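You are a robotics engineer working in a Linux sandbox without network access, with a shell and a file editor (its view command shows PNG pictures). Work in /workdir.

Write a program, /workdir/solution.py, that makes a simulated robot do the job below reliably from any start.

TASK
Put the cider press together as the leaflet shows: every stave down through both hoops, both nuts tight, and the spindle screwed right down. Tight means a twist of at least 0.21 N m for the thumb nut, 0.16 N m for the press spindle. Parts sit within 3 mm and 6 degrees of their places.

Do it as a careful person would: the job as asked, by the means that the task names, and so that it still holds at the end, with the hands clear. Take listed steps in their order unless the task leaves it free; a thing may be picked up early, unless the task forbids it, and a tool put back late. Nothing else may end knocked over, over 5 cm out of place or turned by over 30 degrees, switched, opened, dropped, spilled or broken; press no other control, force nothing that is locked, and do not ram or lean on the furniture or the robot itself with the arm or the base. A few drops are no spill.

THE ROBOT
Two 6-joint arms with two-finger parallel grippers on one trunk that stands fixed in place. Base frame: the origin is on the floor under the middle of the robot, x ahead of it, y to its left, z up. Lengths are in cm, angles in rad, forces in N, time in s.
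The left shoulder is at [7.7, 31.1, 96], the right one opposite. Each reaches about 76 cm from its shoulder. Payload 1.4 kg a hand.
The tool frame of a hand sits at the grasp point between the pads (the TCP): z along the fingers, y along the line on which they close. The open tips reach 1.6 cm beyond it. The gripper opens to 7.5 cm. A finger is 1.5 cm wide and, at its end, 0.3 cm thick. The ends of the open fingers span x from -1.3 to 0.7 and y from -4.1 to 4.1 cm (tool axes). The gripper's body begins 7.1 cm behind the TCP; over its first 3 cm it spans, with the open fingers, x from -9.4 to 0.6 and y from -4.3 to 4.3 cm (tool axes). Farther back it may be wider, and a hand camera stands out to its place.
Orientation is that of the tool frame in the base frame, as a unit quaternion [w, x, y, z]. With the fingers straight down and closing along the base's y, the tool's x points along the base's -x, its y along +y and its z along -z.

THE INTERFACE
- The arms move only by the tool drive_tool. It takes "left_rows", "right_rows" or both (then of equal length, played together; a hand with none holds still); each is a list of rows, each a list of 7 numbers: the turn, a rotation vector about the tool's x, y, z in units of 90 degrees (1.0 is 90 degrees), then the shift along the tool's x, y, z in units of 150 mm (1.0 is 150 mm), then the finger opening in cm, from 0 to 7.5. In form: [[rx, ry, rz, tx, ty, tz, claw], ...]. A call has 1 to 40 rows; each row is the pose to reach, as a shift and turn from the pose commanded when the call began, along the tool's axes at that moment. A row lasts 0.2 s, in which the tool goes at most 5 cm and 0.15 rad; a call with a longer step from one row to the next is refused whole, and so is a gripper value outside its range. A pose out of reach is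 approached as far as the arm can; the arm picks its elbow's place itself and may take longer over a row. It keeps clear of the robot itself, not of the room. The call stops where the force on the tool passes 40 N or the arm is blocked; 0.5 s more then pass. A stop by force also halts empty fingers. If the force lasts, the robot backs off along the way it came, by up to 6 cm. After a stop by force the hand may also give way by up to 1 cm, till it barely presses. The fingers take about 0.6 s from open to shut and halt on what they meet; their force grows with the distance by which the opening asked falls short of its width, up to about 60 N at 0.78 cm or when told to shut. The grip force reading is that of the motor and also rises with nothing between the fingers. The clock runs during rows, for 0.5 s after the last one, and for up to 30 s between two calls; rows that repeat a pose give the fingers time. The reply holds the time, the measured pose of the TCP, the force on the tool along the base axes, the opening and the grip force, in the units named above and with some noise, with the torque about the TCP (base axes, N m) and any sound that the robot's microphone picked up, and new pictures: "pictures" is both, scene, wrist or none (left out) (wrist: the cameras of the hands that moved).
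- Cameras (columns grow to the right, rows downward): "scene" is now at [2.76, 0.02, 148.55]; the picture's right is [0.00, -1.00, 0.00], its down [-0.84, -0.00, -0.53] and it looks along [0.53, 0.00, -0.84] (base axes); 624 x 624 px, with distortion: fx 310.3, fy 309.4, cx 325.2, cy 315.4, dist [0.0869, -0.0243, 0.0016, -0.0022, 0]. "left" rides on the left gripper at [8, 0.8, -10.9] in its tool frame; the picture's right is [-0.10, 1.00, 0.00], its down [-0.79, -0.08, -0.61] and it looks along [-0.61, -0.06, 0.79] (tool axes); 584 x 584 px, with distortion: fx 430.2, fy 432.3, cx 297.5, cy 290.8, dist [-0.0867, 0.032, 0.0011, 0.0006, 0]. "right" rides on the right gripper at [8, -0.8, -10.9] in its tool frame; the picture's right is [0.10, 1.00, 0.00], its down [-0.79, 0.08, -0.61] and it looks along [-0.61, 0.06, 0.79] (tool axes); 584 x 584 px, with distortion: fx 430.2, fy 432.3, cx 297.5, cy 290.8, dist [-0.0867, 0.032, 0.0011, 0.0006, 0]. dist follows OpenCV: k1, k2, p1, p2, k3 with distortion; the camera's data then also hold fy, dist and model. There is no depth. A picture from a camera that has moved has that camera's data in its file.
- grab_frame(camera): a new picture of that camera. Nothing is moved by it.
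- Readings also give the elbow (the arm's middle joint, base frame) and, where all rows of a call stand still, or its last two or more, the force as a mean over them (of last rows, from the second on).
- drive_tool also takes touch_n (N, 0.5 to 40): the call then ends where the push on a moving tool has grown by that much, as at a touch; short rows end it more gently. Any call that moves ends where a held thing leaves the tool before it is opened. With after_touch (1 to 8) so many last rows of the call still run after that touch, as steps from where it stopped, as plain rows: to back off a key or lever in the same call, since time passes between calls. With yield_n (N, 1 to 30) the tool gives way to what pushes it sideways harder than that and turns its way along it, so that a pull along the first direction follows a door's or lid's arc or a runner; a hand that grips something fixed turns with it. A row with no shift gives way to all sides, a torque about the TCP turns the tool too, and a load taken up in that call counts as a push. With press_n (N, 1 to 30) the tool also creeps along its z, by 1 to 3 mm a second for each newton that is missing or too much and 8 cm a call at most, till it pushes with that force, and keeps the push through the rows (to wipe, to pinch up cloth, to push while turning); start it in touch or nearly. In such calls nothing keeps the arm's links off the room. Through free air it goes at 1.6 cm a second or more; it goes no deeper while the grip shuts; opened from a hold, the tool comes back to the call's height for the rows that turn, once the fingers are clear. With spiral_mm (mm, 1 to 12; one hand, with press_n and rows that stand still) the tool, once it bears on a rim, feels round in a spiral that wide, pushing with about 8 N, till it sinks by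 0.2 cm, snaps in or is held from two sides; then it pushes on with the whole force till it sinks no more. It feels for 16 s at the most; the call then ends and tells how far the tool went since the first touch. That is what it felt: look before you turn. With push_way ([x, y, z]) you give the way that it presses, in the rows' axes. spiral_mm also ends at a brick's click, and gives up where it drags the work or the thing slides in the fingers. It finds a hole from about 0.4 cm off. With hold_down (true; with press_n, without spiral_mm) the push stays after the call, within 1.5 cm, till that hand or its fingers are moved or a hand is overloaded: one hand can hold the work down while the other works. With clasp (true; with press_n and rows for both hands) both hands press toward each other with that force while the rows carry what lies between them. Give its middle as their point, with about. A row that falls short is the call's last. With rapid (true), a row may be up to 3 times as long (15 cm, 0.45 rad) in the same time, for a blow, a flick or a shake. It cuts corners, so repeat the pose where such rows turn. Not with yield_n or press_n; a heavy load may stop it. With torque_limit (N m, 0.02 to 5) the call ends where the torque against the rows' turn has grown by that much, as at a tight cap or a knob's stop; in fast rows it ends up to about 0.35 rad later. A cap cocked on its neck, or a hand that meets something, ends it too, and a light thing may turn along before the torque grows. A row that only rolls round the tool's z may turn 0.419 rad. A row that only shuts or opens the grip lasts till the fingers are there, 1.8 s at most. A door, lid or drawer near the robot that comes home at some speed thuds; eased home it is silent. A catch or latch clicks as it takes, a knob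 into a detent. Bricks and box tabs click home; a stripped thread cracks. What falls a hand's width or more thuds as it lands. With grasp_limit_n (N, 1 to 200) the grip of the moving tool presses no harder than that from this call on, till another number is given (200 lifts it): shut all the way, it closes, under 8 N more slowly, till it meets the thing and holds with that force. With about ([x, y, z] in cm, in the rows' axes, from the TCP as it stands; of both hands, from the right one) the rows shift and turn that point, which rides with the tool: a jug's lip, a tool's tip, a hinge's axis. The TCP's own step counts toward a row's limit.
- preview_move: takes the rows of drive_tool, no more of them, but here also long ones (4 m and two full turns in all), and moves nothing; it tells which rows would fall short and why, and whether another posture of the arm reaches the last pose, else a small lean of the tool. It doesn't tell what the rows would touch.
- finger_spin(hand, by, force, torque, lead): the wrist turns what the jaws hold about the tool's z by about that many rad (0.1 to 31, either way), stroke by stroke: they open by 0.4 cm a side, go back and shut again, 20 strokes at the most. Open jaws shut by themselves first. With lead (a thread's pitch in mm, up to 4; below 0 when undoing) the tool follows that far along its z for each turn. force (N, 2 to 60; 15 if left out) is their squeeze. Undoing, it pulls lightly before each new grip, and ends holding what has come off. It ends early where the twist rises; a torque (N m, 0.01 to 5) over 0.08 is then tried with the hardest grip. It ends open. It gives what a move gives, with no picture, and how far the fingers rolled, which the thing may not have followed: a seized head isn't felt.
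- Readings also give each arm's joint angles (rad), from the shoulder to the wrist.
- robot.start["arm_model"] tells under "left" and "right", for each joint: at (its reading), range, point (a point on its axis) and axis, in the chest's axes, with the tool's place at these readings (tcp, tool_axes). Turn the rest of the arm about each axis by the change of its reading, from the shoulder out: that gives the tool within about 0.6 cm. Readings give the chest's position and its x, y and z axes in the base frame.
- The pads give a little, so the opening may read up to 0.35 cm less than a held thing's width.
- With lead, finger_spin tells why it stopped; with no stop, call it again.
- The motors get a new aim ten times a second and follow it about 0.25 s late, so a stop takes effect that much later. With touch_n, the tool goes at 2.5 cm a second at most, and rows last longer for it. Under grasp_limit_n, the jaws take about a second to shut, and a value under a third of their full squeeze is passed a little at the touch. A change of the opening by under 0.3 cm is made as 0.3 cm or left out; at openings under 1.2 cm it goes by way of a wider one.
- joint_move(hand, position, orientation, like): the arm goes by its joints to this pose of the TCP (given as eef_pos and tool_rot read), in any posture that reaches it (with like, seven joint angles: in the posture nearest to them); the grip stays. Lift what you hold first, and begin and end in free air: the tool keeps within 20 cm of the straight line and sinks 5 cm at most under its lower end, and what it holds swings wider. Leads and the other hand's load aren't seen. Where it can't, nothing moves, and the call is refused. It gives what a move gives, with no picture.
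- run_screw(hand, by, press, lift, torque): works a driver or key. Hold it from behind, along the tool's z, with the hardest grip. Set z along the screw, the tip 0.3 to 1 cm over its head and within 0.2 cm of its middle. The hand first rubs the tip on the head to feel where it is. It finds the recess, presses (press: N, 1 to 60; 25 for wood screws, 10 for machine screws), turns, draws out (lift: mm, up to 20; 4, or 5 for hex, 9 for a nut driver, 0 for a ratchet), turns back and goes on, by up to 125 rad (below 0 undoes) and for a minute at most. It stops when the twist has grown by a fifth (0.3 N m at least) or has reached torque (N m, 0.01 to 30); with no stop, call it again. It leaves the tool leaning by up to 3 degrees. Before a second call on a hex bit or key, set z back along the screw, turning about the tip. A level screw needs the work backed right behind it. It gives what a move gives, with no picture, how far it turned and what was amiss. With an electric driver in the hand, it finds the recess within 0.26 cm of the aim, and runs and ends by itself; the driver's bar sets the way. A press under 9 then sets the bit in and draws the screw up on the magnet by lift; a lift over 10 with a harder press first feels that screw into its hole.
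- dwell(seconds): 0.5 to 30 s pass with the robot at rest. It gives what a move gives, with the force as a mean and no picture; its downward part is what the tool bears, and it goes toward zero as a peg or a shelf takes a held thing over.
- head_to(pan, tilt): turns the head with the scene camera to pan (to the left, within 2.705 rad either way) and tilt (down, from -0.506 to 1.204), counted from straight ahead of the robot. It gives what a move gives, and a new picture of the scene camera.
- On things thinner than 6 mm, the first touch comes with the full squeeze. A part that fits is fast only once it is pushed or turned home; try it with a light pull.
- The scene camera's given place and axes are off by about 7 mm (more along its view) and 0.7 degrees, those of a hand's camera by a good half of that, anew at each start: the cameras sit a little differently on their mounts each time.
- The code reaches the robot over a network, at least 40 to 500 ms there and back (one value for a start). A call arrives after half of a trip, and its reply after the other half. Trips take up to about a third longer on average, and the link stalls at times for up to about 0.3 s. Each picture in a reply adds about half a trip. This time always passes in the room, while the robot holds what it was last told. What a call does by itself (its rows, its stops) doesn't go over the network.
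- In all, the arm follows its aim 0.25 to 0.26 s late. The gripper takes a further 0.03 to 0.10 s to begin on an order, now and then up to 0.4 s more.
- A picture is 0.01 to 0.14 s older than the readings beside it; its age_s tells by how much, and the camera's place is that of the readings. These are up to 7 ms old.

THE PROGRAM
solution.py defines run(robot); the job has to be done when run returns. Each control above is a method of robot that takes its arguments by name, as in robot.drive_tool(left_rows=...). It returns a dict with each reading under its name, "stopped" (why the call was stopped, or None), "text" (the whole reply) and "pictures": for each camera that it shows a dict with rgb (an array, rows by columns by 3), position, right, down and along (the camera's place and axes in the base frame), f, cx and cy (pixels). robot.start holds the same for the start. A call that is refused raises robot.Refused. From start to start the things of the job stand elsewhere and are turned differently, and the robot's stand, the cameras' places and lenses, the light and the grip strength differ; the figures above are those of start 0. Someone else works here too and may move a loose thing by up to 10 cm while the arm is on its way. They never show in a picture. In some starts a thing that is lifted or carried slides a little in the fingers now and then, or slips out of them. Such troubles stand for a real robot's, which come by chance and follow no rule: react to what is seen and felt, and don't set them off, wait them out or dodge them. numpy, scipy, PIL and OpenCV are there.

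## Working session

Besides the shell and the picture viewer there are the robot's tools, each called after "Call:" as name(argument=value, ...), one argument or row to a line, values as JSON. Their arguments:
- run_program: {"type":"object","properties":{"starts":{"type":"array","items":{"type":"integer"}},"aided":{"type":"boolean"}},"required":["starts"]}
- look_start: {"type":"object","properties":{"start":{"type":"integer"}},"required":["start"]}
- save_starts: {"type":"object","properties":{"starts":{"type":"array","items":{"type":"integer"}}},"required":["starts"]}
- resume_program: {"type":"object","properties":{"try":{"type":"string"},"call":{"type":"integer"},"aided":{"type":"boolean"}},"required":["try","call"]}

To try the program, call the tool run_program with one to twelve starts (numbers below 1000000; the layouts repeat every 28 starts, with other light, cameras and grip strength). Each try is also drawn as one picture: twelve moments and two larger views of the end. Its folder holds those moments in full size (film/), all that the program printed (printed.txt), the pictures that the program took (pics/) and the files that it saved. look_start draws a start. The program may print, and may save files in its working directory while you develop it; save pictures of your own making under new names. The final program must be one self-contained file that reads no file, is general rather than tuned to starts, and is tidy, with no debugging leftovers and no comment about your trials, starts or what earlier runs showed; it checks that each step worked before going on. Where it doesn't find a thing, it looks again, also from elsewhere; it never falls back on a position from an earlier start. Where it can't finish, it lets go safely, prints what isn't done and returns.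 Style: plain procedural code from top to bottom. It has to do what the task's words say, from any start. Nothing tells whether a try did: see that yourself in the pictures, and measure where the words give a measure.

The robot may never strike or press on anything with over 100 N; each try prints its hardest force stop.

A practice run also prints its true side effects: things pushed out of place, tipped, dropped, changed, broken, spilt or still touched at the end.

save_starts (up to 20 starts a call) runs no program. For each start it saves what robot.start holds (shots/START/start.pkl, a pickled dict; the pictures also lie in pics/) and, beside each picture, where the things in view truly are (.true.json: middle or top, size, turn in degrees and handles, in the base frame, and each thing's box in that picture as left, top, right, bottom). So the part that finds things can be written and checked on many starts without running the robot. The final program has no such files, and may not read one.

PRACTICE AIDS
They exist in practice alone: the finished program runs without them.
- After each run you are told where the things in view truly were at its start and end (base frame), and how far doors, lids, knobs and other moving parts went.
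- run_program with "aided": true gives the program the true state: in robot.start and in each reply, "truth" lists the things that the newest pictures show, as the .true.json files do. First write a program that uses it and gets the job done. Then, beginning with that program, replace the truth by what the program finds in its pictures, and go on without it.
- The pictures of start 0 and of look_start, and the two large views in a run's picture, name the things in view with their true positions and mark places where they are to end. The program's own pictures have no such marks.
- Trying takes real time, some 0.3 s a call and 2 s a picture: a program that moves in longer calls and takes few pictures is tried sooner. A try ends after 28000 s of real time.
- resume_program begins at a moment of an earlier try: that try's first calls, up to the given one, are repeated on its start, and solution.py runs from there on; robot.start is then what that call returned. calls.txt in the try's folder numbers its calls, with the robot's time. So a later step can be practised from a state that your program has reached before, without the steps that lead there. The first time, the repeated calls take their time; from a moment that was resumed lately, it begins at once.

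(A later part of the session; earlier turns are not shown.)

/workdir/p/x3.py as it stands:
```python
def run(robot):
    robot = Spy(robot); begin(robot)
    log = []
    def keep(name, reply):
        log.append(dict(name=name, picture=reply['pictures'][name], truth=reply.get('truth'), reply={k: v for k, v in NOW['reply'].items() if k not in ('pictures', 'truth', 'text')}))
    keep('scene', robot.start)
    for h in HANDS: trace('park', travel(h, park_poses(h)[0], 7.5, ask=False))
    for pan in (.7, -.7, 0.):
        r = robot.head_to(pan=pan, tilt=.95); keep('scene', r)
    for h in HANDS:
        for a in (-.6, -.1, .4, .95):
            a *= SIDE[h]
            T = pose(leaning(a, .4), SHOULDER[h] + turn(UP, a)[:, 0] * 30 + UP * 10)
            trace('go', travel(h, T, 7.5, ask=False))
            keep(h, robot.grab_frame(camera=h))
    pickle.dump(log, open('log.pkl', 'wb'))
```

Call:
run_program(
  starts=[40,41,42,43,44,45,46,47,48,49,50,51],
  aided=true,
)

```text
start 40: the program ran to its end; ended at 34 s after 21 calls; force stops 0; side effects: none; picture: runs/013_start40/film.png
truly, at the start (base frame, cm): press pan middle [47.6, 22.0, 83.0], turned -179.0 degrees; hoop frame middle [65.5, -11.2, 77.1], turned 100.0 degrees; stave middle [39.9, 55.6, 79.1], turned -90.0 degrees; stave middle [39.8, 51.0, 79.1], turned -90.0 degrees; stave middle [39.8, 46.4, 79.1], turned -90.0 degrees; stave middle [39.8, 41.8, 79.1], turned -90.0 degrees; stave middle [39.7, 37.2, 79.1], turned -90.0 degrees; stave middle [45.1, 55.6, 79.1], turned -90.0 degrees; stave middle [45.0, 51.0, 79.1], turned -90.0 degrees; stave middle [45.0, 46.4, 79.1], turned -90.0 degrees; stave middle [45.0, 41.8, 79.1], turned -90.0 degrees; stave middle [44.9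, 37.2, 79.1], turned -90.0 degrees; wooden plunger middle [49.8, 5.5, 79.2], turned 16.0 degrees; crossbeam middle [65.6, 52.0, 75.1], turned -152.0 degrees; spacer sleeve middle [38.3, -24.7, 76.8], turned -22.0 degrees; spacer sleeve middle [52.5, -6.5, 76.8], turned -39.0 degrees
truly, at the end (base frame, cm): press pan middle [47.6, 22.0, 83.0], turned -179.0 degrees; hoop frame middle [65.5, -11.2, 77.1], turned 100.0 degrees; stave middle [39.9, 55.6, 79.1], turned -90.0 degrees; stave middle [39.8, 51.0, 79.1], turned -90.0 degrees; stave middle [39.8, 46.4, 79.1], turned -90.0 degrees; stave middle [39.8, 41.8, 79.1], turned -90.0 degrees; stave middle [39.7, 37.2, 79.1], turned -90.0 degrees; stave middle [45.1, 55.6, 79.1], turned -90.0 degrees; stave middle [45.0, 51.0, 79.1], turned -90.0 degrees; stave middle [45.0, 46.4, 79.1], turned -90.0 degrees; stave middle [45.0, 41.8, 79.1], turned -90.0 degrees; stave middle [44.9, 37.2, 79.1], turned -90.0 degrees; wooden plunger middle [49.8, 5.5, 79.2], turned 16.0 degrees; crossbeam middle [65.6, 52.0, 75.1], turned -152.0 degrees; spacer sleeve middle [38.3, -24.7, 76.8], turned -22.0 degrees; spacer sleeve middle [52.5, -6.5, 76.8], turned -39.0 degrees

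start 41: the program ran to its end; ended at 38 s after 21 calls; force stops 0; side effects: none; picture: runs/013_start41/film.png
truly, at the start (base frame, cm): press pan middle [55.3, 1.5, 83.0], turned 179.0 degrees; hoop frame middle [66.6, -38.8, 77.1], turned -43.0 degrees; stave middle [38.0, 41.2, 79.1], turned -89.0 degrees; stave middle [38.0, 36.6, 79.1], turned -89.0 degrees; stave middle [38.1, 32.0, 79.1], turned -89.0 degrees; stave middle [38.2, 27.4, 79.1], turned -89.0 degrees; stave middle [38.2, 22.8, 79.1], turned -89.0 degrees; stave middle [43.2, 41.3, 79.1], turned -89.0 degrees; stave middle [43.2, 36.7, 79.1], turned -89.0 degrees; stave middle [43.3, 32.1, 79.1], turned -89.0 degrees; stave middle [43.4, 27.5, 79.1], turned -89.0 degrees; stave middle [43.4, 22.9, 79.1], turned -89.0 degrees; wooden plunger middle [35.7, -12.3, 79.2], turned 8.0 degrees; crossbeam middle [59.4, 32.6, 75.1], turned 168.0 degrees; spacer sleeve middle [61.8, -17.3, 76.8], turned -39.0 degrees; spacer sleeve middle [42.1, -39.6, 76.8], turned 5.0 degrees
truly, at the end (base frame, cm): press pan middle [55.3, 1.5, 83.0], turned 179.0 degrees; hoop frame middle [66.6, -38.8, 77.1], turned -43.0 degrees; stave middle [38.0, 41.2, 79.1], turned -89.0 degrees; stave middle [38.0, 36.6, 79.1], turned -89.0 degrees; stave middle [38.1, 32.0, 79.1], turned -89.0 degrees; stave middle [38.2, 27.4, 79.1], turned -89.0 degrees; stave middle [38.2, 22.8, 79.1], turned -89.0 degrees; stave middle [43.2, 41.3, 79.1], turned -89.0 degrees; stave middle [43.2, 36.7, 79.1], turned -89.0 degrees; stave middle [43.3, 32.1, 79.1], turned -89.0 degrees; stave middle [43.4, 27.5, 79.1], turned -89.0 degrees; stave middle [43.4, 22.9, 79.1], turned -89.0 degrees; wooden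 plunger middle [35.7, -12.3, 79.2], turned 8.0 degrees; crossbeam middle [59.4, 32.6, 75.1], turned 168.0 degrees; spacer sleeve middle [61.8, -17.3, 76.8], turned -39.0 degrees; spacer sleeve middle [42.1, -39.6, 76.8], turned 5.0 degrees

start 42: the program ran to its end; ended at 35 s after 21 calls; force stops 0; side effects: none; picture: runs/013_start42/film.png
truly, at the start (base frame, cm): press pan middle [58.9, -12.4, 83.0], turned 1.0 degrees; hoop frame middle [67.9, -52.5, 77.1], turned -97.0 degrees; stave middle [48.7, 21.9, 79.1], turned -93.0 degrees; stave middle [48.5, 17.3, 79.1], turned -93.0 degrees; stave middle [48.3, 12.7, 79.1], turned -93.0 degrees; stave middle [48.1, 8.1, 79.1], turned -93.0 degrees; stave middle [47.8, 3.6, 79.1], turned -93.0 degrees; stave middle [53.9, 21.7, 79.1], turned -93.0 degrees; stave middle [53.7, 17.1, 79.1], turned -93.0 degrees; stave middle [53.5, 12.5, 79.1], turned -93.0 degrees; stave middle [53.3, 7.9, 79.1], turned -93.0 degrees; stave middle [53.0, 3.3, 79.1], turned -93.0 degrees; wooden plunger middle [48.1, -33.8, 79.2], turned -15.0 degrees; crossbeam middle [68.9, 25.1, 75.1], turned 95.0 degrees; spacer sleeve middle [51.4, -46.5, 76.8], turned -1.0 degrees; spacer sleeve middle [64.3, -38.7, 76.8], turned 88.0 degrees
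truly, at the end (base frame, cm): press pan middle [58.9, -12.4, 83.0], turned 1.0 degrees; hoop frame middle [67.9, -52.5, 77.1], turned -97.0 degrees; stave middle [48.7, 21.9, 79.1], turned -93.0 degrees; stave middle [48.5, 17.3, 79.1], turned -93.0 degrees; stave middle [48.3, 12.7, 79.1], turned -93.0 degrees; stave middle [48.1, 8.1, 79.1], turned -93.0 degrees; stave middle [47.8, 3.6, 79.1], turned -93.0 degrees; stave middle [53.9, 21.7, 79.1], turned -93.0 degrees; stave middle [53.7, 17.1, 79.1], turned -93.0 degrees; stave middle [53.5, 12.5, 79.1], turned -93.0 degrees; stave middle [53.3, 7.9, 79.1], turned -93.0 degrees; stave middle [53.0, 3.3, 79.1], turned -93.0 degrees; wooden plunger middle [48.1, -33.8, 79.2], turned -15.0 degrees; crossbeam middle [68.9, 25.1, 75.1], turned 95.0 degrees; spacer sleeve middle [51.4, -46.5, 76.8], turned -1.0 degrees; spacer sleeve middle [64.3, -38.7, 76.8], turned 88.0 degrees

start 43: the program ran to its end; ended at 36 s after 21 calls; force stops 0; side effects: none; picture: runs/013_start43/film.png
truly, at the start (base frame, cm): press pan middle [57.7, -4.6, 83.0], turned -13.0 degrees; hoop frame middle [67.8, -28.5, 77.1], turned -90.0 degrees; stave middle [43.9, 30.7, 79.1], turned -79.0 degrees; stave middle [44.8, 26.2, 79.1], turned -79.0 degrees; stave middle [45.7, 21.6, 79.1], turned -79.0 degrees; stave middle [46.5, 17.1, 79.1], turned -79.0 degrees; stave middle [47.4, 12.6, 79.1], turned -79.0 degrees; stave middle [49.0, 31.7, 79.1], turned -79.0 degrees; stave middle [49.9, 27.2, 79.1], turned -79.0 degrees; stave middle [50.8, 22.7, 79.1], turned -79.0 degrees; stave middle [51.6, 18.1, 79.1], turned -79.0 degrees; stave middle [52.5, 13.6, 79.1], turned -79.0 degrees; wooden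 plunger middle [47.7, -28.5, 79.2], turned -97.0 degrees; crossbeam middle [70.3, 25.4, 75.1], turned -6.0 degrees; spacer sleeve middle [44.7, -47.6, 76.8], turned -54.0 degrees; spacer sleeve middle [46.0, -38.9, 76.8], turned -86.0 degrees
truly, at the end (base frame, cm): press pan middle [57.7, -4.6, 83.0], turned -13.0 degrees; hoop frame middle [67.8, -28.5, 77.1], turned -90.0 degrees; stave middle [43.9, 30.7, 79.1], turned -79.0 degrees; stave middle [44.8, 26.2, 79.1], turned -79.0 degrees; stave middle [45.7, 21.6, 79.1], turned -79.0 degrees; stave middle [46.5, 17.1, 79.1], turned -79.0 degrees; stave middle [47.4, 12.6, 79.1], turned -79.0 degrees; stave middle [49.0, 31.7, 79.1], turned -79.0 degrees; stave middle [49.9, 27.2, 79.1], turned -79.0 degrees; stave middle [50.8, 22.7, 79.1], turned -79.0 degrees; stave middle [51.6, 18.1, 79.1], turned -79.0 degrees; stave middle [52.5, 13.6, 79.1], turned -79.0 degrees; wooden plunger middle [47.7, -28.5, 79.2], turned -97.0 degrees; crossbeam middle [70.3, 25.4, 75.1], turned -6.0 degrees; spacer sleeve middle [44.7, -47.6, 76.8], turned -54.0 degrees; spacer sleeve middle [46.0, -38.9, 76.8], turned -86.0 degrees

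start 44: the program ran to its end; ended at 33 s after 21 calls; force stops 0; side effects: none; picture: runs/013_start44/film.png
truly, at the start (base frame, cm): press pan middle [50.2, -0.7, 83.0], turned -74.0 degrees; hoop frame middle [63.6, -28.0, 77.1], turned -56.0 degrees; stave middle [47.3, 36.8, 79.1], turned -86.0 degrees; stave middle [47.6, 32.3, 79.1], turned -86.0 degrees; stave middle [47.9, 27.7, 79.1], turned -86.0 degrees; stave middle [48.2, 23.1, 79.1], turned -86.0 degrees; stave middle [48.4, 18.5, 79.1], turned -86.0 degrees; stave middle [52.5, 37.2, 79.1], turned -86.0 degrees; stave middle [52.8, 32.6, 79.1], turned -86.0 degrees; stave middle [53.1, 28.0, 79.1], turned -86.0 degrees; stave middle [53.4, 23.4, 79.1], turned -86.0 degrees; stave middle [53.6, 18.8, 79.1], turned -86.0 degrees; wooden plunger middle [44.0, -20.9, 79.2], turned 79.0 degrees; crossbeam middle [75.1, 32.9, 75.1], turned 42.0 degrees; spacer sleeve middle [45.9, -49.5, 76.8], turned 123.0 degrees; spacer sleeve middle [40.0, -32.2, 76.8], turned -2.0 degrees
truly, at the end (base frame, cm): press pan middle [50.2, -0.7, 83.0], turned -74.0 degrees; hoop frame middle [63.6, -28.0, 77.1], turned -56.0 degrees; stave middle [47.3, 36.8, 79.1], turned -86.0 degrees; stave middle [47.6, 32.3, 79.1], turned -86.0 degrees; stave middle [47.9, 27.7, 79.1], turned -86.0 degrees; stave middle [48.2, 23.1, 79.1], turned -86.0 degrees; stave middle [48.4, 18.5, 79.1], turned -86.0 degrees; stave middle [52.5, 37.2, 79.1], turned -86.0 degrees; stave middle [52.8, 32.6, 79.1], turned -86.0 degrees; stave middle [53.1, 28.0, 79.1], turned -86.0 degrees; stave middle [53.4, 23.4, 79.1], turned -86.0 degrees; stave middle [53.6, 18.8, 79.1], turned -86.0 degrees; wooden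 plunger middle [44.0, -20.9, 79.2], turned 79.0 degrees; crossbeam middle [75.1, 32.9, 75.1], turned 42.0 degrees; spacer sleeve middle [45.9, -49.5, 76.8], turned 123.0 degrees; spacer sleeve middle [40.0, -32.2, 76.8], turned -2.0 degrees

start 45: the program ran to its end; ended at 37 s after 21 calls; force stops 0; side effects: none; picture: runs/013_start45/film.png
truly, at the start (base frame, cm): press pan middle [65.1, -7.2, 83.0], turned -160.0 degrees; hoop frame middle [64.3, -36.4, 77.1], turned -99.0 degrees; stave middle [49.7, 29.5, 79.1], turned -86.0 degrees; stave middle [50.1, 24.9, 79.1], turned -86.0 degrees; stave middle [50.4, 20.3, 79.1], turned -86.0 degrees; stave middle [50.7, 15.7, 79.1], turned -86.0 degrees; stave middle [51.0, 11.1, 79.1], turned -86.0 degrees; stave middle [54.9, 29.9, 79.1], turned -86.0 degrees; stave middle [55.2, 25.3, 79.1], turned -86.0 degrees; stave middle [55.6, 20.7, 79.1], turned -86.0 degrees; stave middle [55.9, 16.1, 79.1], turned -86.0 degrees; stave middle [56.2, 11.5, 79.1], turned -86.0 degrees; wooden plunger middle [48.8, -27.3, 79.2], turned 143.0 degrees; crossbeam middle [69.8, 26.0, 75.1], turned -120.0 degrees; spacer sleeve middle [77.4, -32.8, 76.8], turned -56.0 degrees; spacer sleeve middle [48.4, -45.9, 76.8], turned -157.0 degrees
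truly, at the end (base frame, cm): press pan middle [65.1, -7.2, 83.0], turned -160.0 degrees; hoop frame middle [64.3, -36.4, 77.1], turned -99.0 degrees; stave middle [49.7, 29.5, 79.1], turned -86.0 degrees; stave middle [50.1, 24.9, 79.1], turned -86.0 degrees; stave middle [50.4, 20.3, 79.1], turned -86.0 degrees; stave middle [50.7, 15.7, 79.1], turned -86.0 degrees; stave middle [51.0, 11.1, 79.1], turned -86.0 degrees; stave middle [54.9, 29.9, 79.1], turned -86.0 degrees; stave middle [55.2, 25.3, 79.1], turned -86.0 degrees; stave middle [55.6, 20.7, 79.1], turned -86.0 degrees; stave middle [55.9, 16.1, 79.1], turned -86.0 degrees; stave middle [56.2, 11.5, 79.1], turned -86.0 degrees; wooden plunger middle [48.8, -27.3, 79.2], turned 143.0 degrees; crossbeam middle [69.8, 26.0, 75.1], turned -120.0 degrees; spacer sleeve middle [77.4, -32.8, 76.8], turned -56.0 degrees; spacer sleeve middle [48.4, -45.9, 76.8], turned -157.0 degrees

start 46: the program ran to its end; ended at 32 s after 21 calls; force stops 0; side effects: none; picture: runs/013_start46/film.png
truly, at the start (base frame, cm): press pan middle [54.1, -2.8, 83.0], turned 175.0 degrees; hoop frame middle [68.8, -38.6, 77.1], turned -84.0 degrees; stave middle [47.2, 31.0, 79.1], turned -94.0 degrees; stave middle [46.9, 26.4, 79.1], turned -94.0 degrees; stave middle [46.6, 21.8, 79.1], turned -94.0 degrees; stave middle [46.3, 17.2, 79.1], turned -94.0 degrees; stave middle [45.9, 12.6, 79.1], turned -94.0 degrees; stave middle [52.3, 30.6, 79.1], turned -94.0 degrees; stave middle [52.0, 26.1, 79.1], turned -94.0 degrees; stave middle [51.7, 21.5, 79.1], turned -94.0 degrees; stave middle [51.4, 16.9, 79.1], turned -94.0 degrees; stave middle [51.1, 12.3, 79.1], turned -94.0 degrees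; wooden plunger middle [47.8, -23.1, 79.2], turned -17.0 degrees; crossbeam middle [75.5, 30.3, 75.1], turned -143.0 degrees; spacer sleeve middle [70.9, -15.6, 76.8], turned 98.0 degrees; spacer sleeve middle [42.1, -33.3, 76.8], turned 147.0 degrees
truly, at the end (base frame, cm): press pan middle [54.1, -2.8, 83.0], turned 175.0 degrees; hoop frame middle [68.8, -38.6, 77.1], turned -84.0 degrees; stave middle [47.2, 31.0, 79.1], turned -94.0 degrees; stave middle [46.9, 26.4, 79.1], turned -94.0 degrees; stave middle [46.6, 21.8, 79.1], turned -94.0 degrees; stave middle [46.3, 17.2, 79.1], turned -94.0 degrees; stave middle [45.9, 12.6, 79.1], turned -94.0 degrees; stave middle [52.3, 30.6, 79.1], turned -94.0 degrees; stave middle [52.0, 26.1, 79.1], turned -94.0 degrees; stave middle [51.7, 21.5, 79.1], turned -94.0 degrees; stave middle [51.4, 16.9, 79.1], turned -94.0 degrees; stave middle [51.1, 12.3, 79.1], turned -94.0 degrees; wooden plunger middle [47.8, -23.1, 79.2], turned -17.0 degrees; crossbeam middle [75.5, 30.3, 75.1], turned -143.0 degrees; spacer sleeve middle [70.9, -15.6, 76.8], turned 98.0 degrees; spacer sleeve middle [42.1, -33.3, 76.8], turned 147.0 degrees

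start 47: the program ran to its end; ended at 43 s after 21 calls; force stops 0; side effects: none; picture: runs/013_start47/film.png
truly, at the start (base frame, cm): press pan middle [49.1, -1.7, 83.0], turned -90.0 degrees; hoop frame middle [53.0, -26.6, 77.1], turned 112.0 degrees; stave middle [32.2, 39.2, 79.1], turned -91.0 degrees; stave middle [32.1, 34.6, 79.1], turned -91.0 degrees; stave middle [32.0, 30.0, 79.1], turned -91.0 degrees; stave middle [31.9, 25.4, 79.1], turned -91.0 degrees; stave middle [31.9, 20.8, 79.1], turned -91.0 degrees; stave middle [37.4, 39.1, 79.1], turned -91.0 degrees; stave middle [37.3, 34.5, 79.1], turned -91.0 degrees; stave middle [37.2, 29.9, 79.1], turned -91.0 degrees; stave middle [37.1, 25.3, 79.1], turned -91.0 degrees; stave middle [37.1, 20.7, 79.1], turned -91.0 degrees; wooden plunger middle [31.5, -18.6, 79.2], turned -178.0 degrees; crossbeam middle [63.5, 28.6, 75.1], turned -179.0 degrees; spacer sleeve middle [39.6, -19.8, 76.8], turned 111.0 degrees; spacer sleeve middle [28.8, -40.7, 76.8], turned 63.0 degrees
truly, at the end (base frame, cm): press pan middle [49.1, -1.7, 83.0], turned -90.0 degrees; hoop frame middle [53.0, -26.6, 77.1], turned 112.0 degrees; stave middle [32.2, 39.2, 79.1], turned -91.0 degrees; stave middle [32.1, 34.6, 79.1], turned -91.0 degrees; stave middle [32.0, 30.0, 79.1], turned -91.0 degrees; stave middle [31.9, 25.4, 79.1], turned -91.0 degrees; stave middle [31.9, 20.8, 79.1], turned -91.0 degrees; stave middle [37.4, 39.1, 79.1], turned -91.0 degrees; stave middle [37.3, 34.5, 79.1], turned -91.0 degrees; stave middle [37.2, 29.9, 79.1], turned -91.0 degrees; stave middle [37.1, 25.3, 79.1], turned -91.0 degrees; stave middle [37.1, 20.7, 79.1], turned -91.0 degrees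; wooden plunger middle [31.5, -18.6, 79.2], turned -178.0 degrees; crossbeam middle [63.5, 28.6, 75.1], turned -179.0 degrees; spacer sleeve middle [39.6, -19.8, 76.8], turned 111.0 degrees; spacer sleeve middle [28.8, -40.7, 76.8], turned 63.0 degrees

start 48: the program ran to its end; ended at 41 s after 21 calls; force stops 0; side effects: none; picture: runs/013_start48/film.png
truly, at the start (base frame, cm): press pan middle [46.8, 0.0, 83.0], turned -94.0 degrees; stave middle [44.5, 40.6, 79.1], turned -95.0 degrees; stave middle [44.0, 36.0, 79.1], turned -95.0 degrees; stave middle [43.6, 31.4, 79.1], turned -95.0 degrees; stave middle [43.2, 26.9, 79.1], turned -95.0 degrees; stave middle [42.7, 22.3, 79.1], turned -95.0 degrees; stave middle [49.6, 40.1, 79.1], turned -95.0 degrees; stave middle [49.2, 35.5, 79.1], turned -95.0 degrees; stave middle [48.8, 31.0, 79.1], turned -95.0 degrees; stave middle [48.3, 26.4, 79.1], turned -95.0 degrees; stave middle [47.9, 21.8, 79.1], turned -95.0 degrees; wooden plunger middle [51.6, -29.5, 79.2], turned -116.0 degrees; crossbeam middle [65.4, 29.3, 75.1], turned 5.0 degrees; spacer sleeve middle [65.2, -12.3, 76.8], turned -150.0 degrees; spacer sleeve middle [60.8, -5.2, 76.8], turned -138.0 degrees; thumb nut middle [40.8, -38.2, 74.8], turned -170.0 degrees
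truly, at the end (base frame, cm): press pan middle [46.8, 0.0, 83.0], turned -94.0 degrees; hoop frame middle [76.8, -39.7, 77.1], turned -22.0 degrees; stave middle [44.5, 40.6, 79.1], turned -95.0 degrees; stave middle [44.0, 36.0, 79.1], turned -95.0 degrees; stave middle [43.6, 31.4, 79.1], turned -95.0 degrees; stave middle [43.2, 26.9, 79.1], turned -95.0 degrees; stave middle [42.7, 22.3, 79.1], turned -95.0 degrees; stave middle [49.6, 40.1, 79.1], turned -95.0 degrees; stave middle [49.2, 35.5, 79.1], turned -95.0 degrees; stave middle [48.8, 31.0, 79.1], turned -95.0 degrees; stave middle [48.3, 26.4, 79.1], turned -95.0 degrees; stave middle [47.9, 21.8, 79.1], turned -95.0 degrees; wooden plunger middle [51.6, -29.5, 79.2], turned -116.0 degrees; crossbeam middle [65.4, 29.3, 75.1], turned 5.0 degrees; spacer sleeve middle [65.2, -12.3, 76.8], turned -150.0 degrees; spacer sleeve middle [60.8, -5.2, 76.8], turned -138.0 degrees

start 49: the program ran to its end; ended at 35 s after 21 calls; force stops 0; side effects: none; picture: runs/013_start49/film.png
truly, at the start (base frame, cm): press pan middle [64.9, -7.1, 83.0], turned -96.0 degrees; hoop frame middle [73.8, -42.9, 77.1], turned -152.0 degrees; stave middle [44.8, 27.7, 79.1], turned -84.0 degrees; stave middle [45.3, 23.1, 79.1], turned -84.0 degrees; stave middle [45.7, 18.5, 79.1], turned -84.0 degrees; stave middle [46.2, 13.9, 79.1], turned -84.0 degrees; stave middle [46.7, 9.4, 79.1], turned -84.0 degrees; stave middle [50.0, 28.2, 79.1], turned -84.0 degrees; stave middle [50.5, 23.6, 79.1], turned -84.0 degrees; stave middle [50.9, 19.0, 79.1], turned -84.0 degrees; stave middle [51.4, 14.5, 79.1], turned -84.0 degrees; stave middle [51.9, 9.9, 79.1], turned -84.0 degrees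; wooden plunger middle [55.5, -27.8, 79.2], turned 78.0 degrees; crossbeam middle [76.3, 26.0, 75.1], turned 60.0 degrees; spacer sleeve middle [50.1, -11.0, 76.8], turned -158.0 degrees; spacer sleeve middle [52.8, -45.2, 76.8], turned 170.0 degrees
truly, at the end (base frame, cm): press pan middle [64.9, -7.1, 83.0], turned -96.0 degrees; hoop frame middle [73.8, -42.9, 77.1], turned -152.0 degrees; stave middle [44.8, 27.7, 79.1], turned -84.0 degrees; stave middle [45.3, 23.1, 79.1], turned -84.0 degrees; stave middle [45.7, 18.5, 79.1], turned -84.0 degrees; stave middle [46.2, 13.9, 79.1], turned -84.0 degrees; stave middle [46.7, 9.4, 79.1], turned -84.0 degrees; stave middle [50.0, 28.2, 79.1], turned -84.0 degrees; stave middle [50.5, 23.6, 79.1], turned -84.0 degrees; stave middle [50.9, 19.0, 79.1], turned -84.0 degrees; stave middle [51.4, 14.5, 79.1], turned -84.0 degrees; stave middle [51.9, 9.9, 79.1], turned -84.0 degrees; wooden plunger middle [55.5, -27.8, 79.2], turned 78.0 degrees; crossbeam middle [76.3, 26.0, 75.1], turned 60.0 degrees; spacer sleeve middle [50.1, -11.0, 76.8], turned -158.0 degrees; spacer sleeve middle [52.8, -45.2, 76.8], turned 170.0 degrees

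start 50: the program ran to its end; ended at 33 s after 21 calls; force stops 0; side effects: none; picture: runs/013_start50/film.png
truly, at the start (base frame, cm): press pan middle [45.1, 7.0, 83.0], turned -83.0 degrees; hoop frame middle [55.4, -29.9, 77.1], turned -100.0 degrees; stave middle [36.3, 51.1, 79.1], turned -88.0 degrees; stave middle [36.5, 46.5, 79.1], turned -88.0 degrees; stave middle [36.7, 41.9, 79.1], turned -88.0 degrees; stave middle [36.9, 37.3, 79.1], turned -88.0 degrees; stave middle [37.1, 32.7, 79.1], turned -88.0 degrees; stave middle [41.5, 51.3, 79.1], turned -88.0 degrees; stave middle [41.7, 46.7, 79.1], turned -88.0 degrees; stave middle [41.9, 42.1, 79.1], turned -88.0 degrees; stave middle [42.1, 37.5, 79.1], turned -88.0 degrees; stave middle [42.3, 33.0, 79.1], turned -88.0 degrees; wooden plunger middle [34.1, -13.1, 79.2], turned -85.0 degrees; crossbeam middle [26.5, 8.4, 75.1], turned 90.0 degrees; spacer sleeve middle [32.6, -31.6, 76.8], turned -50.0 degrees; spacer sleeve middle [26.5, -12.8, 76.8], turned 81.0 degrees
truly, at the end (base frame, cm): press pan middle [45.1, 7.0, 83.0], turned -83.0 degrees; hoop frame middle [55.4, -29.9, 77.1], turned -100.0 degrees; stave middle [36.3, 51.1, 79.1], turned -88.0 degrees; stave middle [36.5, 46.5, 79.1], turned -88.0 degrees; stave middle [36.7, 41.9, 79.1], turned -88.0 degrees; stave middle [36.9, 37.3, 79.1], turned -88.0 degrees; stave middle [37.1, 32.7, 79.1], turned -88.0 degrees; stave middle [41.5, 51.3, 79.1], turned -88.0 degrees; stave middle [41.7, 46.7, 79.1], turned -88.0 degrees; stave middle [41.9, 42.1, 79.1], turned -88.0 degrees; stave middle [42.1, 37.5, 79.1], turned -88.0 degrees; stave middle [42.3, 33.0, 79.1], turned -88.0 degrees; wooden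 plunger middle [34.1, -13.1, 79.2], turned -85.0 degrees; crossbeam middle [26.5, 8.4, 75.1], turned 90.0 degrees; spacer sleeve middle [32.6, -31.6, 76.8], turned -50.0 degrees; spacer sleeve middle [26.5, -12.8, 76.8], turned 81.0 degrees

start 51: the program ran to its end; ended at 36 s after 21 calls; force stops 0; side effects: none; picture: runs/013_start51/film.png
truly, at the start (base frame, cm): press pan middle [47.1, -3.0, 83.0], turned -90.0 degrees; hoop frame middle [61.6, -40.3, 77.1], turned -76.0 degrees; stave middle [41.7, 39.7, 79.1], turned -78.0 degrees; stave middle [42.6, 35.2, 79.1], turned -78.0 degrees; stave middle [43.6, 30.7, 79.1], turned -78.0 degrees; stave middle [44.6, 26.2, 79.1], turned -78.0 degrees; stave middle [45.6, 21.8, 79.1], turned -78.0 degrees; stave middle [46.7, 40.8, 79.1], turned -78.0 degrees; stave middle [47.7, 36.4, 79.1], turned -78.0 degrees; stave middle [48.7, 31.9, 79.1], turned -78.0 degrees; stave middle [49.7, 27.4, 79.1], turned -78.0 degrees; stave middle [50.7, 22.9, 79.1], turned -78.0 degrees; wooden plunger middle [35.2, -21.3, 79.2], turned -129.0 degrees; crossbeam middle [32.4, 12.7, 75.1], turned -82.0 degrees; spacer sleeve middle [36.2, -40.7, 76.8], turned 70.0 degrees; spacer sleeve middle [33.1, -11.8, 76.8], turned 108.0 degrees
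truly, at the end (base frame, cm): press pan middle [47.1, -3.0, 83.0], turned -90.0 degrees; hoop frame middle [61.6, -40.3, 77.1], turned -76.0 degrees; stave middle [41.7, 39.7, 79.1], turned -78.0 degrees; stave middle [42.6, 35.2, 79.1], turned -78.0 degrees; stave middle [43.6, 30.7, 79.1], turned -78.0 degrees; stave middle [44.6, 26.2, 79.1], turned -78.0 degrees; stave middle [45.6, 21.8, 79.1], turned -78.0 degrees; stave middle [46.7, 40.8, 79.1], turned -78.0 degrees; stave middle [47.7, 36.4, 79.1], turned -78.0 degrees; stave middle [48.7, 31.9, 79.1], turned -78.0 degrees; stave middle [49.7, 27.4, 79.1], turned -78.0 degrees; stave middle [50.7, 22.9, 79.1], turned -78.0 degrees; wooden plunger middle [35.2, -21.3, 79.2], turned -129.0 degrees; crossbeam middle [32.4, 12.7, 75.1], turned -82.0 degrees; spacer sleeve middle [36.2, -40.7, 76.8], turned 70.0 degrees; spacer sleeve middle [33.1, -11.8, 76.8], turned 108.0 degrees
```

Call:
run_program(
  starts=[52,53,54,55],
  aided=true,
)

```text
start 52: the program ran to its end; ended at 35 s after 21 calls; force stops 0; side effects: none; picture: runs/014_start52/film.png
truly, at the start (base frame, cm): press pan middle [61.8, -6.9, 83.0], turned 73.0 degrees; hoop frame middle [64.5, -32.8, 77.1], turned -101.0 degrees; stave middle [38.8, 29.5, 79.1], turned -64.0 degrees; stave middle [40.8, 25.4, 79.1], turned -64.0 degrees; stave middle [42.8, 21.2, 79.1], turned -64.0 degrees; stave middle [44.9, 17.1, 79.1], turned -64.0 degrees; stave middle [46.9, 13.0, 79.1], turned -64.0 degrees; stave middle [43.4, 31.8, 79.1], turned -64.0 degrees; stave middle [45.5, 27.7, 79.1], turned -64.0 degrees; stave middle [47.5, 23.5, 79.1], turned -64.0 degrees; stave middle [49.5, 19.4, 79.1], turned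 -64.0 degrees; stave middle [51.6, 15.3, 79.1], turned -64.0 degrees; wooden plunger middle [41.4, -28.4, 79.2], turned -2.0 degrees; crossbeam middle [59.5, 26.7, 75.1], turned -86.0 degrees; spacer sleeve middle [57.0, -49.9, 76.8], turned 100.0 degrees; spacer sleeve middle [46.1, -4.3, 76.8], turned -84.0 degrees
truly, at the end (base frame, cm): press pan middle [61.8, -6.9, 83.0], turned 73.0 degrees; hoop frame middle [64.5, -32.8, 77.1], turned -101.0 degrees; stave middle [38.8, 29.5, 79.1], turned -64.0 degrees; stave middle [40.8, 25.4, 79.1], turned -64.0 degrees; stave middle [42.8, 21.2, 79.1], turned -64.0 degrees; stave middle [44.9, 17.1, 79.1], turned -64.0 degrees; stave middle [46.9, 13.0, 79.1], turned -64.0 degrees; stave middle [43.4, 31.8, 79.1], turned -64.0 degrees; stave middle [45.5, 27.7, 79.1], turned -64.0 degrees; stave middle [47.5, 23.5, 79.1], turned -64.0 degrees; stave middle [49.5, 19.4, 79.1], turned -64.0 degrees; stave middle [51.6, 15.3, 79.1], turned -64.0 degrees; wooden plunger middle [41.4, -28.4, 79.2], turned -2.0 degrees; crossbeam middle [59.5, 26.7, 75.1], turned -86.0 degrees; spacer sleeve middle [57.0, -49.9, 76.8], turned 100.0 degrees; spacer sleeve middle [46.1, -4.3, 76.8], turned -84.0 degrees

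start 53: the program ran to its end; ended at 34 s after 21 calls; force stops 0; side effects: none; picture: runs/014_start53/film.png
truly, at the start (base frame, cm): press pan middle [60.4, 8.7, 83.0], turned -28.0 degrees; hoop frame middle [72.0, -18.3, 77.1], turned -88.0 degrees; stave middle [44.3, 47.7, 79.1], turned -93.0 degrees; stave middle [44.1, 43.1, 79.1], turned -93.0 degrees; stave middle [43.8, 38.5, 79.1], turned -93.0 degrees; stave middle [43.6, 33.9, 79.1], turned -93.0 degrees; stave middle [43.4, 29.3, 79.1], turned -93.0 degrees; stave middle [49.5, 47.4, 79.1], turned -93.0 degrees; stave middle [49.2, 42.8, 79.1], turned -93.0 degrees; stave middle [49.0, 38.2, 79.1], turned -93.0 degrees; stave middle [48.8, 33.6, 79.1], turned -93.0 degrees; stave middle [48.6, 29.0, 79.1], turned -93.0 degrees; wooden plunger middle [56.0, -25.0, 79.2], turned 65.0 degrees; crossbeam middle [71.1, 45.7, 75.1], turned -95.0 degrees; spacer sleeve middle [49.9, -7.6, 76.8], turned 164.0 degrees; spacer sleeve middle [53.7, -15.6, 76.8], turned -140.0 degrees
truly, at the end (base frame, cm): press pan middle [60.4, 8.7, 83.0], turned -28.0 degrees; hoop frame middle [72.0, -18.3, 77.1], turned -88.0 degrees; stave middle [44.3, 47.7, 79.1], turned -93.0 degrees; stave middle [44.1, 43.1, 79.1], turned -93.0 degrees; stave middle [43.8, 38.5, 79.1], turned -93.0 degrees; stave middle [43.6, 33.9, 79.1], turned -93.0 degrees; stave middle [43.4, 29.3, 79.1], turned -93.0 degrees; stave middle [49.5, 47.4, 79.1], turned -93.0 degrees; stave middle [49.2, 42.8, 79.1], turned -93.0 degrees; stave middle [49.0, 38.2, 79.1], turned -93.0 degrees; stave middle [48.8, 33.6, 79.1], turned -93.0 degrees; stave middle [48.6, 29.0, 79.1], turned -93.0 degrees; wooden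 plunger middle [56.0, -25.0, 79.2], turned 65.0 degrees; crossbeam middle [71.1, 45.7, 75.1], turned -95.0 degrees; spacer sleeve middle [49.9, -7.6, 76.8], turned 164.0 degrees; spacer sleeve middle [53.7, -15.6, 76.8], turned -140.0 degrees

start 54: the program ran to its end; ended at 45 s after 21 calls; force stops 0; side effects: none; picture: runs/014_start54/film.png
truly, at the start (base frame, cm): press pan middle [59.7, 29.0, 83.0], turned -26.0 degrees; hoop frame middle [64.9, 2.6, 77.1], turned -77.0 degrees; stave middle [39.0, 68.1, 79.1], turned -80.0 degrees; stave middle [39.9, 63.5, 79.1], turned -80.0 degrees; stave middle [40.7, 59.0, 79.1], turned -80.0 degrees; stave middle [41.5, 54.5, 79.1], turned -80.0 degrees; stave middle [42.3, 50.0, 79.1], turned -80.0 degrees; stave middle [44.2, 69.0, 79.1], turned -80.0 degrees; stave middle [45.0, 64.5, 79.1], turned -80.0 degrees; stave middle [45.8, 59.9, 79.1], turned -80.0 degrees; stave middle [46.6, 55.4, 79.1], turned -80.0 degrees; stave middle [47.4, 50.9, 79.1], turned -80.0 degrees; wooden plunger middle [48.9, 8.3, 79.2], turned -4.0 degrees; crossbeam middle [67.3, 68.7, 75.1], turned 90.0 degrees; spacer sleeve middle [37.9, 22.1, 76.8], turned -75.0 degrees; spacer sleeve middle [42.3, 35.3, 76.8], turned 74.0 degrees
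truly, at the end (base frame, cm): press pan middle [59.7, 29.0, 83.0], turned -26.0 degrees; hoop frame middle [64.9, 2.6, 77.1], turned -77.0 degrees; stave middle [39.0, 68.1, 79.1], turned -80.0 degrees; stave middle [39.9, 63.5, 79.1], turned -80.0 degrees; stave middle [40.7, 59.0, 79.1], turned -80.0 degrees; stave middle [41.5, 54.5, 79.1], turned -80.0 degrees; stave middle [42.3, 50.0, 79.1], turned -80.0 degrees; stave middle [44.2, 69.0, 79.1], turned -80.0 degrees; stave middle [45.0, 64.5, 79.1], turned -80.0 degrees; stave middle [45.8, 59.9, 79.1], turned -80.0 degrees; stave middle [46.6, 55.4, 79.1], turned -80.0 degrees; stave middle [47.4, 50.9, 79.1], turned -80.0 degrees; wooden plunger middle [48.9, 8.3, 79.2], turned -4.0 degrees; crossbeam middle [67.3, 68.7, 75.1], turned 90.0 degrees; spacer sleeve middle [37.9, 22.1, 76.8], turned -75.0 degrees; spacer sleeve middle [42.3, 35.3, 76.8], turned 74.0 degrees

start 55: the program ran to its end; ended at 33 s after 21 calls; force stops 0; side effects: none; picture: runs/014_start55/film.png
truly, at the start (base frame, cm): press pan middle [52.3, 8.3, 83.0], turned 74.0 degrees; hoop frame middle [63.6, -16.8, 77.1], turned 178.0 degrees; stave middle [44.7, 46.9, 79.1], turned -80.0 degrees; stave middle [45.5, 42.4, 79.1], turned -80.0 degrees; stave middle [46.4, 37.8, 79.1], turned -80.0 degrees; stave middle [47.2, 33.3, 79.1], turned -80.0 degrees; stave middle [48.0, 28.8, 79.1], turned -80.0 degrees; stave middle [49.8, 47.8, 79.1], turned -80.0 degrees; stave middle [50.7, 43.3, 79.1], turned -80.0 degrees; stave middle [51.5, 38.8, 79.1], turned -80.0 degrees; stave middle [52.3, 34.2, 79.1], turned -80.0 degrees; stave middle [53.1, 29.7, 79.1], turned -80.0 degrees; wooden plunger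 middle [46.3, -15.9, 79.2], turned 64.0 degrees; crossbeam middle [71.3, 45.1, 75.1], turned 19.0 degrees; spacer sleeve middle [42.3, -32.8, 76.8], turned -44.0 degrees; spacer sleeve middle [63.8, -34.6, 76.8], turned 79.0 degrees
truly, at the end (base frame, cm): press pan middle [52.3, 8.3, 83.0], turned 74.0 degrees; hoop frame middle [63.6, -16.8, 77.1], turned 178.0 degrees; stave middle [44.7, 46.9, 79.1], turned -80.0 degrees; stave middle [45.5, 42.4, 79.1], turned -80.0 degrees; stave middle [46.4, 37.8, 79.1], turned -80.0 degrees; stave middle [47.2, 33.3, 79.1], turned -80.0 degrees; stave middle [48.0, 28.8, 79.1], turned -80.0 degrees; stave middle [49.8, 47.8, 79.1], turned -80.0 degrees; stave middle [50.7, 43.3, 79.1], turned -80.0 degrees; stave middle [51.5, 38.8, 79.1], turned -80.0 degrees; stave middle [52.3, 34.2, 79.1], turned -80.0 degrees; stave middle [53.1, 29.7, 79.1], turned -80.0 degrees; wooden plunger middle [46.3, -15.9, 79.2], turned 64.0 degrees; crossbeam middle [71.3, 45.1, 75.1], turned 19.0 degrees; spacer sleeve middle [42.3, -32.8, 76.8], turned -44.0 degrees; spacer sleeve middle [63.8, -34.6, 76.8], turned 79.0 degrees
```

```bash
cd /workdir
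mkdir -p d; for k in $(seq 28 55); do ln -sf ../$(ls -d runs/01[234]_start$k)/log.pkl d/$((k-28)).pkl; done; ls d | wc -l
cat > v1.py <<'EOF'
import pickle, numpy as np, cv2, sys
t=[]
for k in range(int(sys.argv[1]), int(sys.argv[2])):
    L=pickle.load(open(f'd/{k}.pkl','rb')); im=L[3]['picture']['rgb'][90:400,40:600,::-1].copy()
    cv2.putText(im,str(k),(5,20),0,.7,(0,255,255),2); t.append(im)
while len(t)%3: t.append(t[0]*0)
cv2.imwrite('v/a.png',np.vstack([np.hstack(t[i:i+3]) for i in range(0,len(t),3)]))
EOF
python v1.py 0 15
```

```text
28
```

View /workdir/v/a.png

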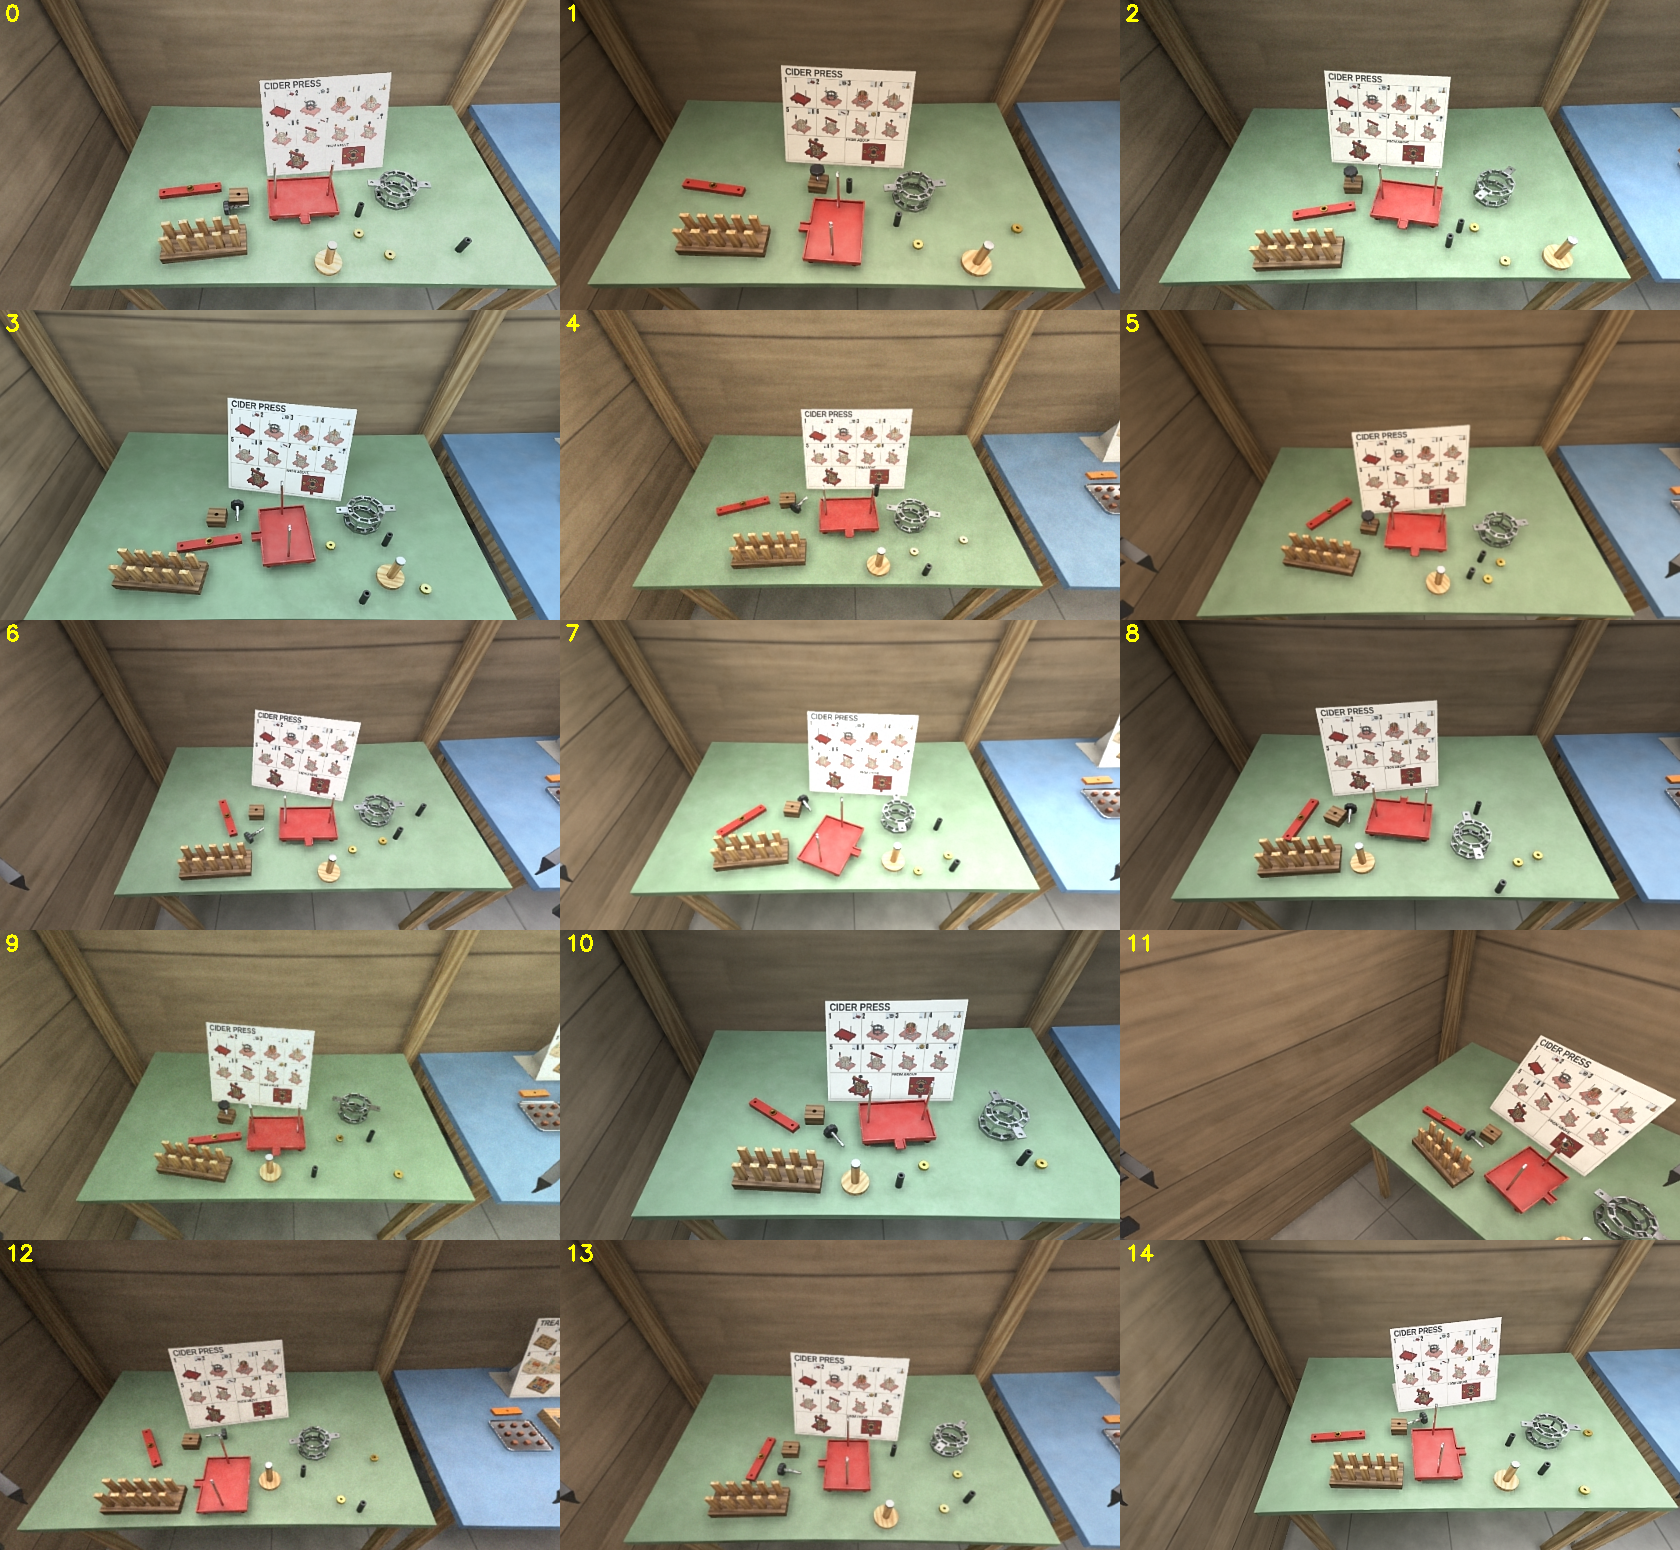

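```bash
cd /workdir; python v1.py 15 28; python - <<'EOF'
import pickle, numpy as np, cv2
rows=[]
for k in (11,4,26):
    L=pickle.load(open(f'd/{k}.pkl','rb'))
    ims=[L[i]['picture']['rgb'][...,::-1] for i in (1,2)]+[L[i]['picture']['rgb'][::-1,::-1,::-1] for i in (5,9,10)]
    rows.append(np.hstack([cv2.resize(i,(360,360),interpolation=cv2.INTER_AREA) for i in ims]))
cv2.imwrite('v/b.png',np.vstack(rows))
EOF
```

```text
(no output)
```

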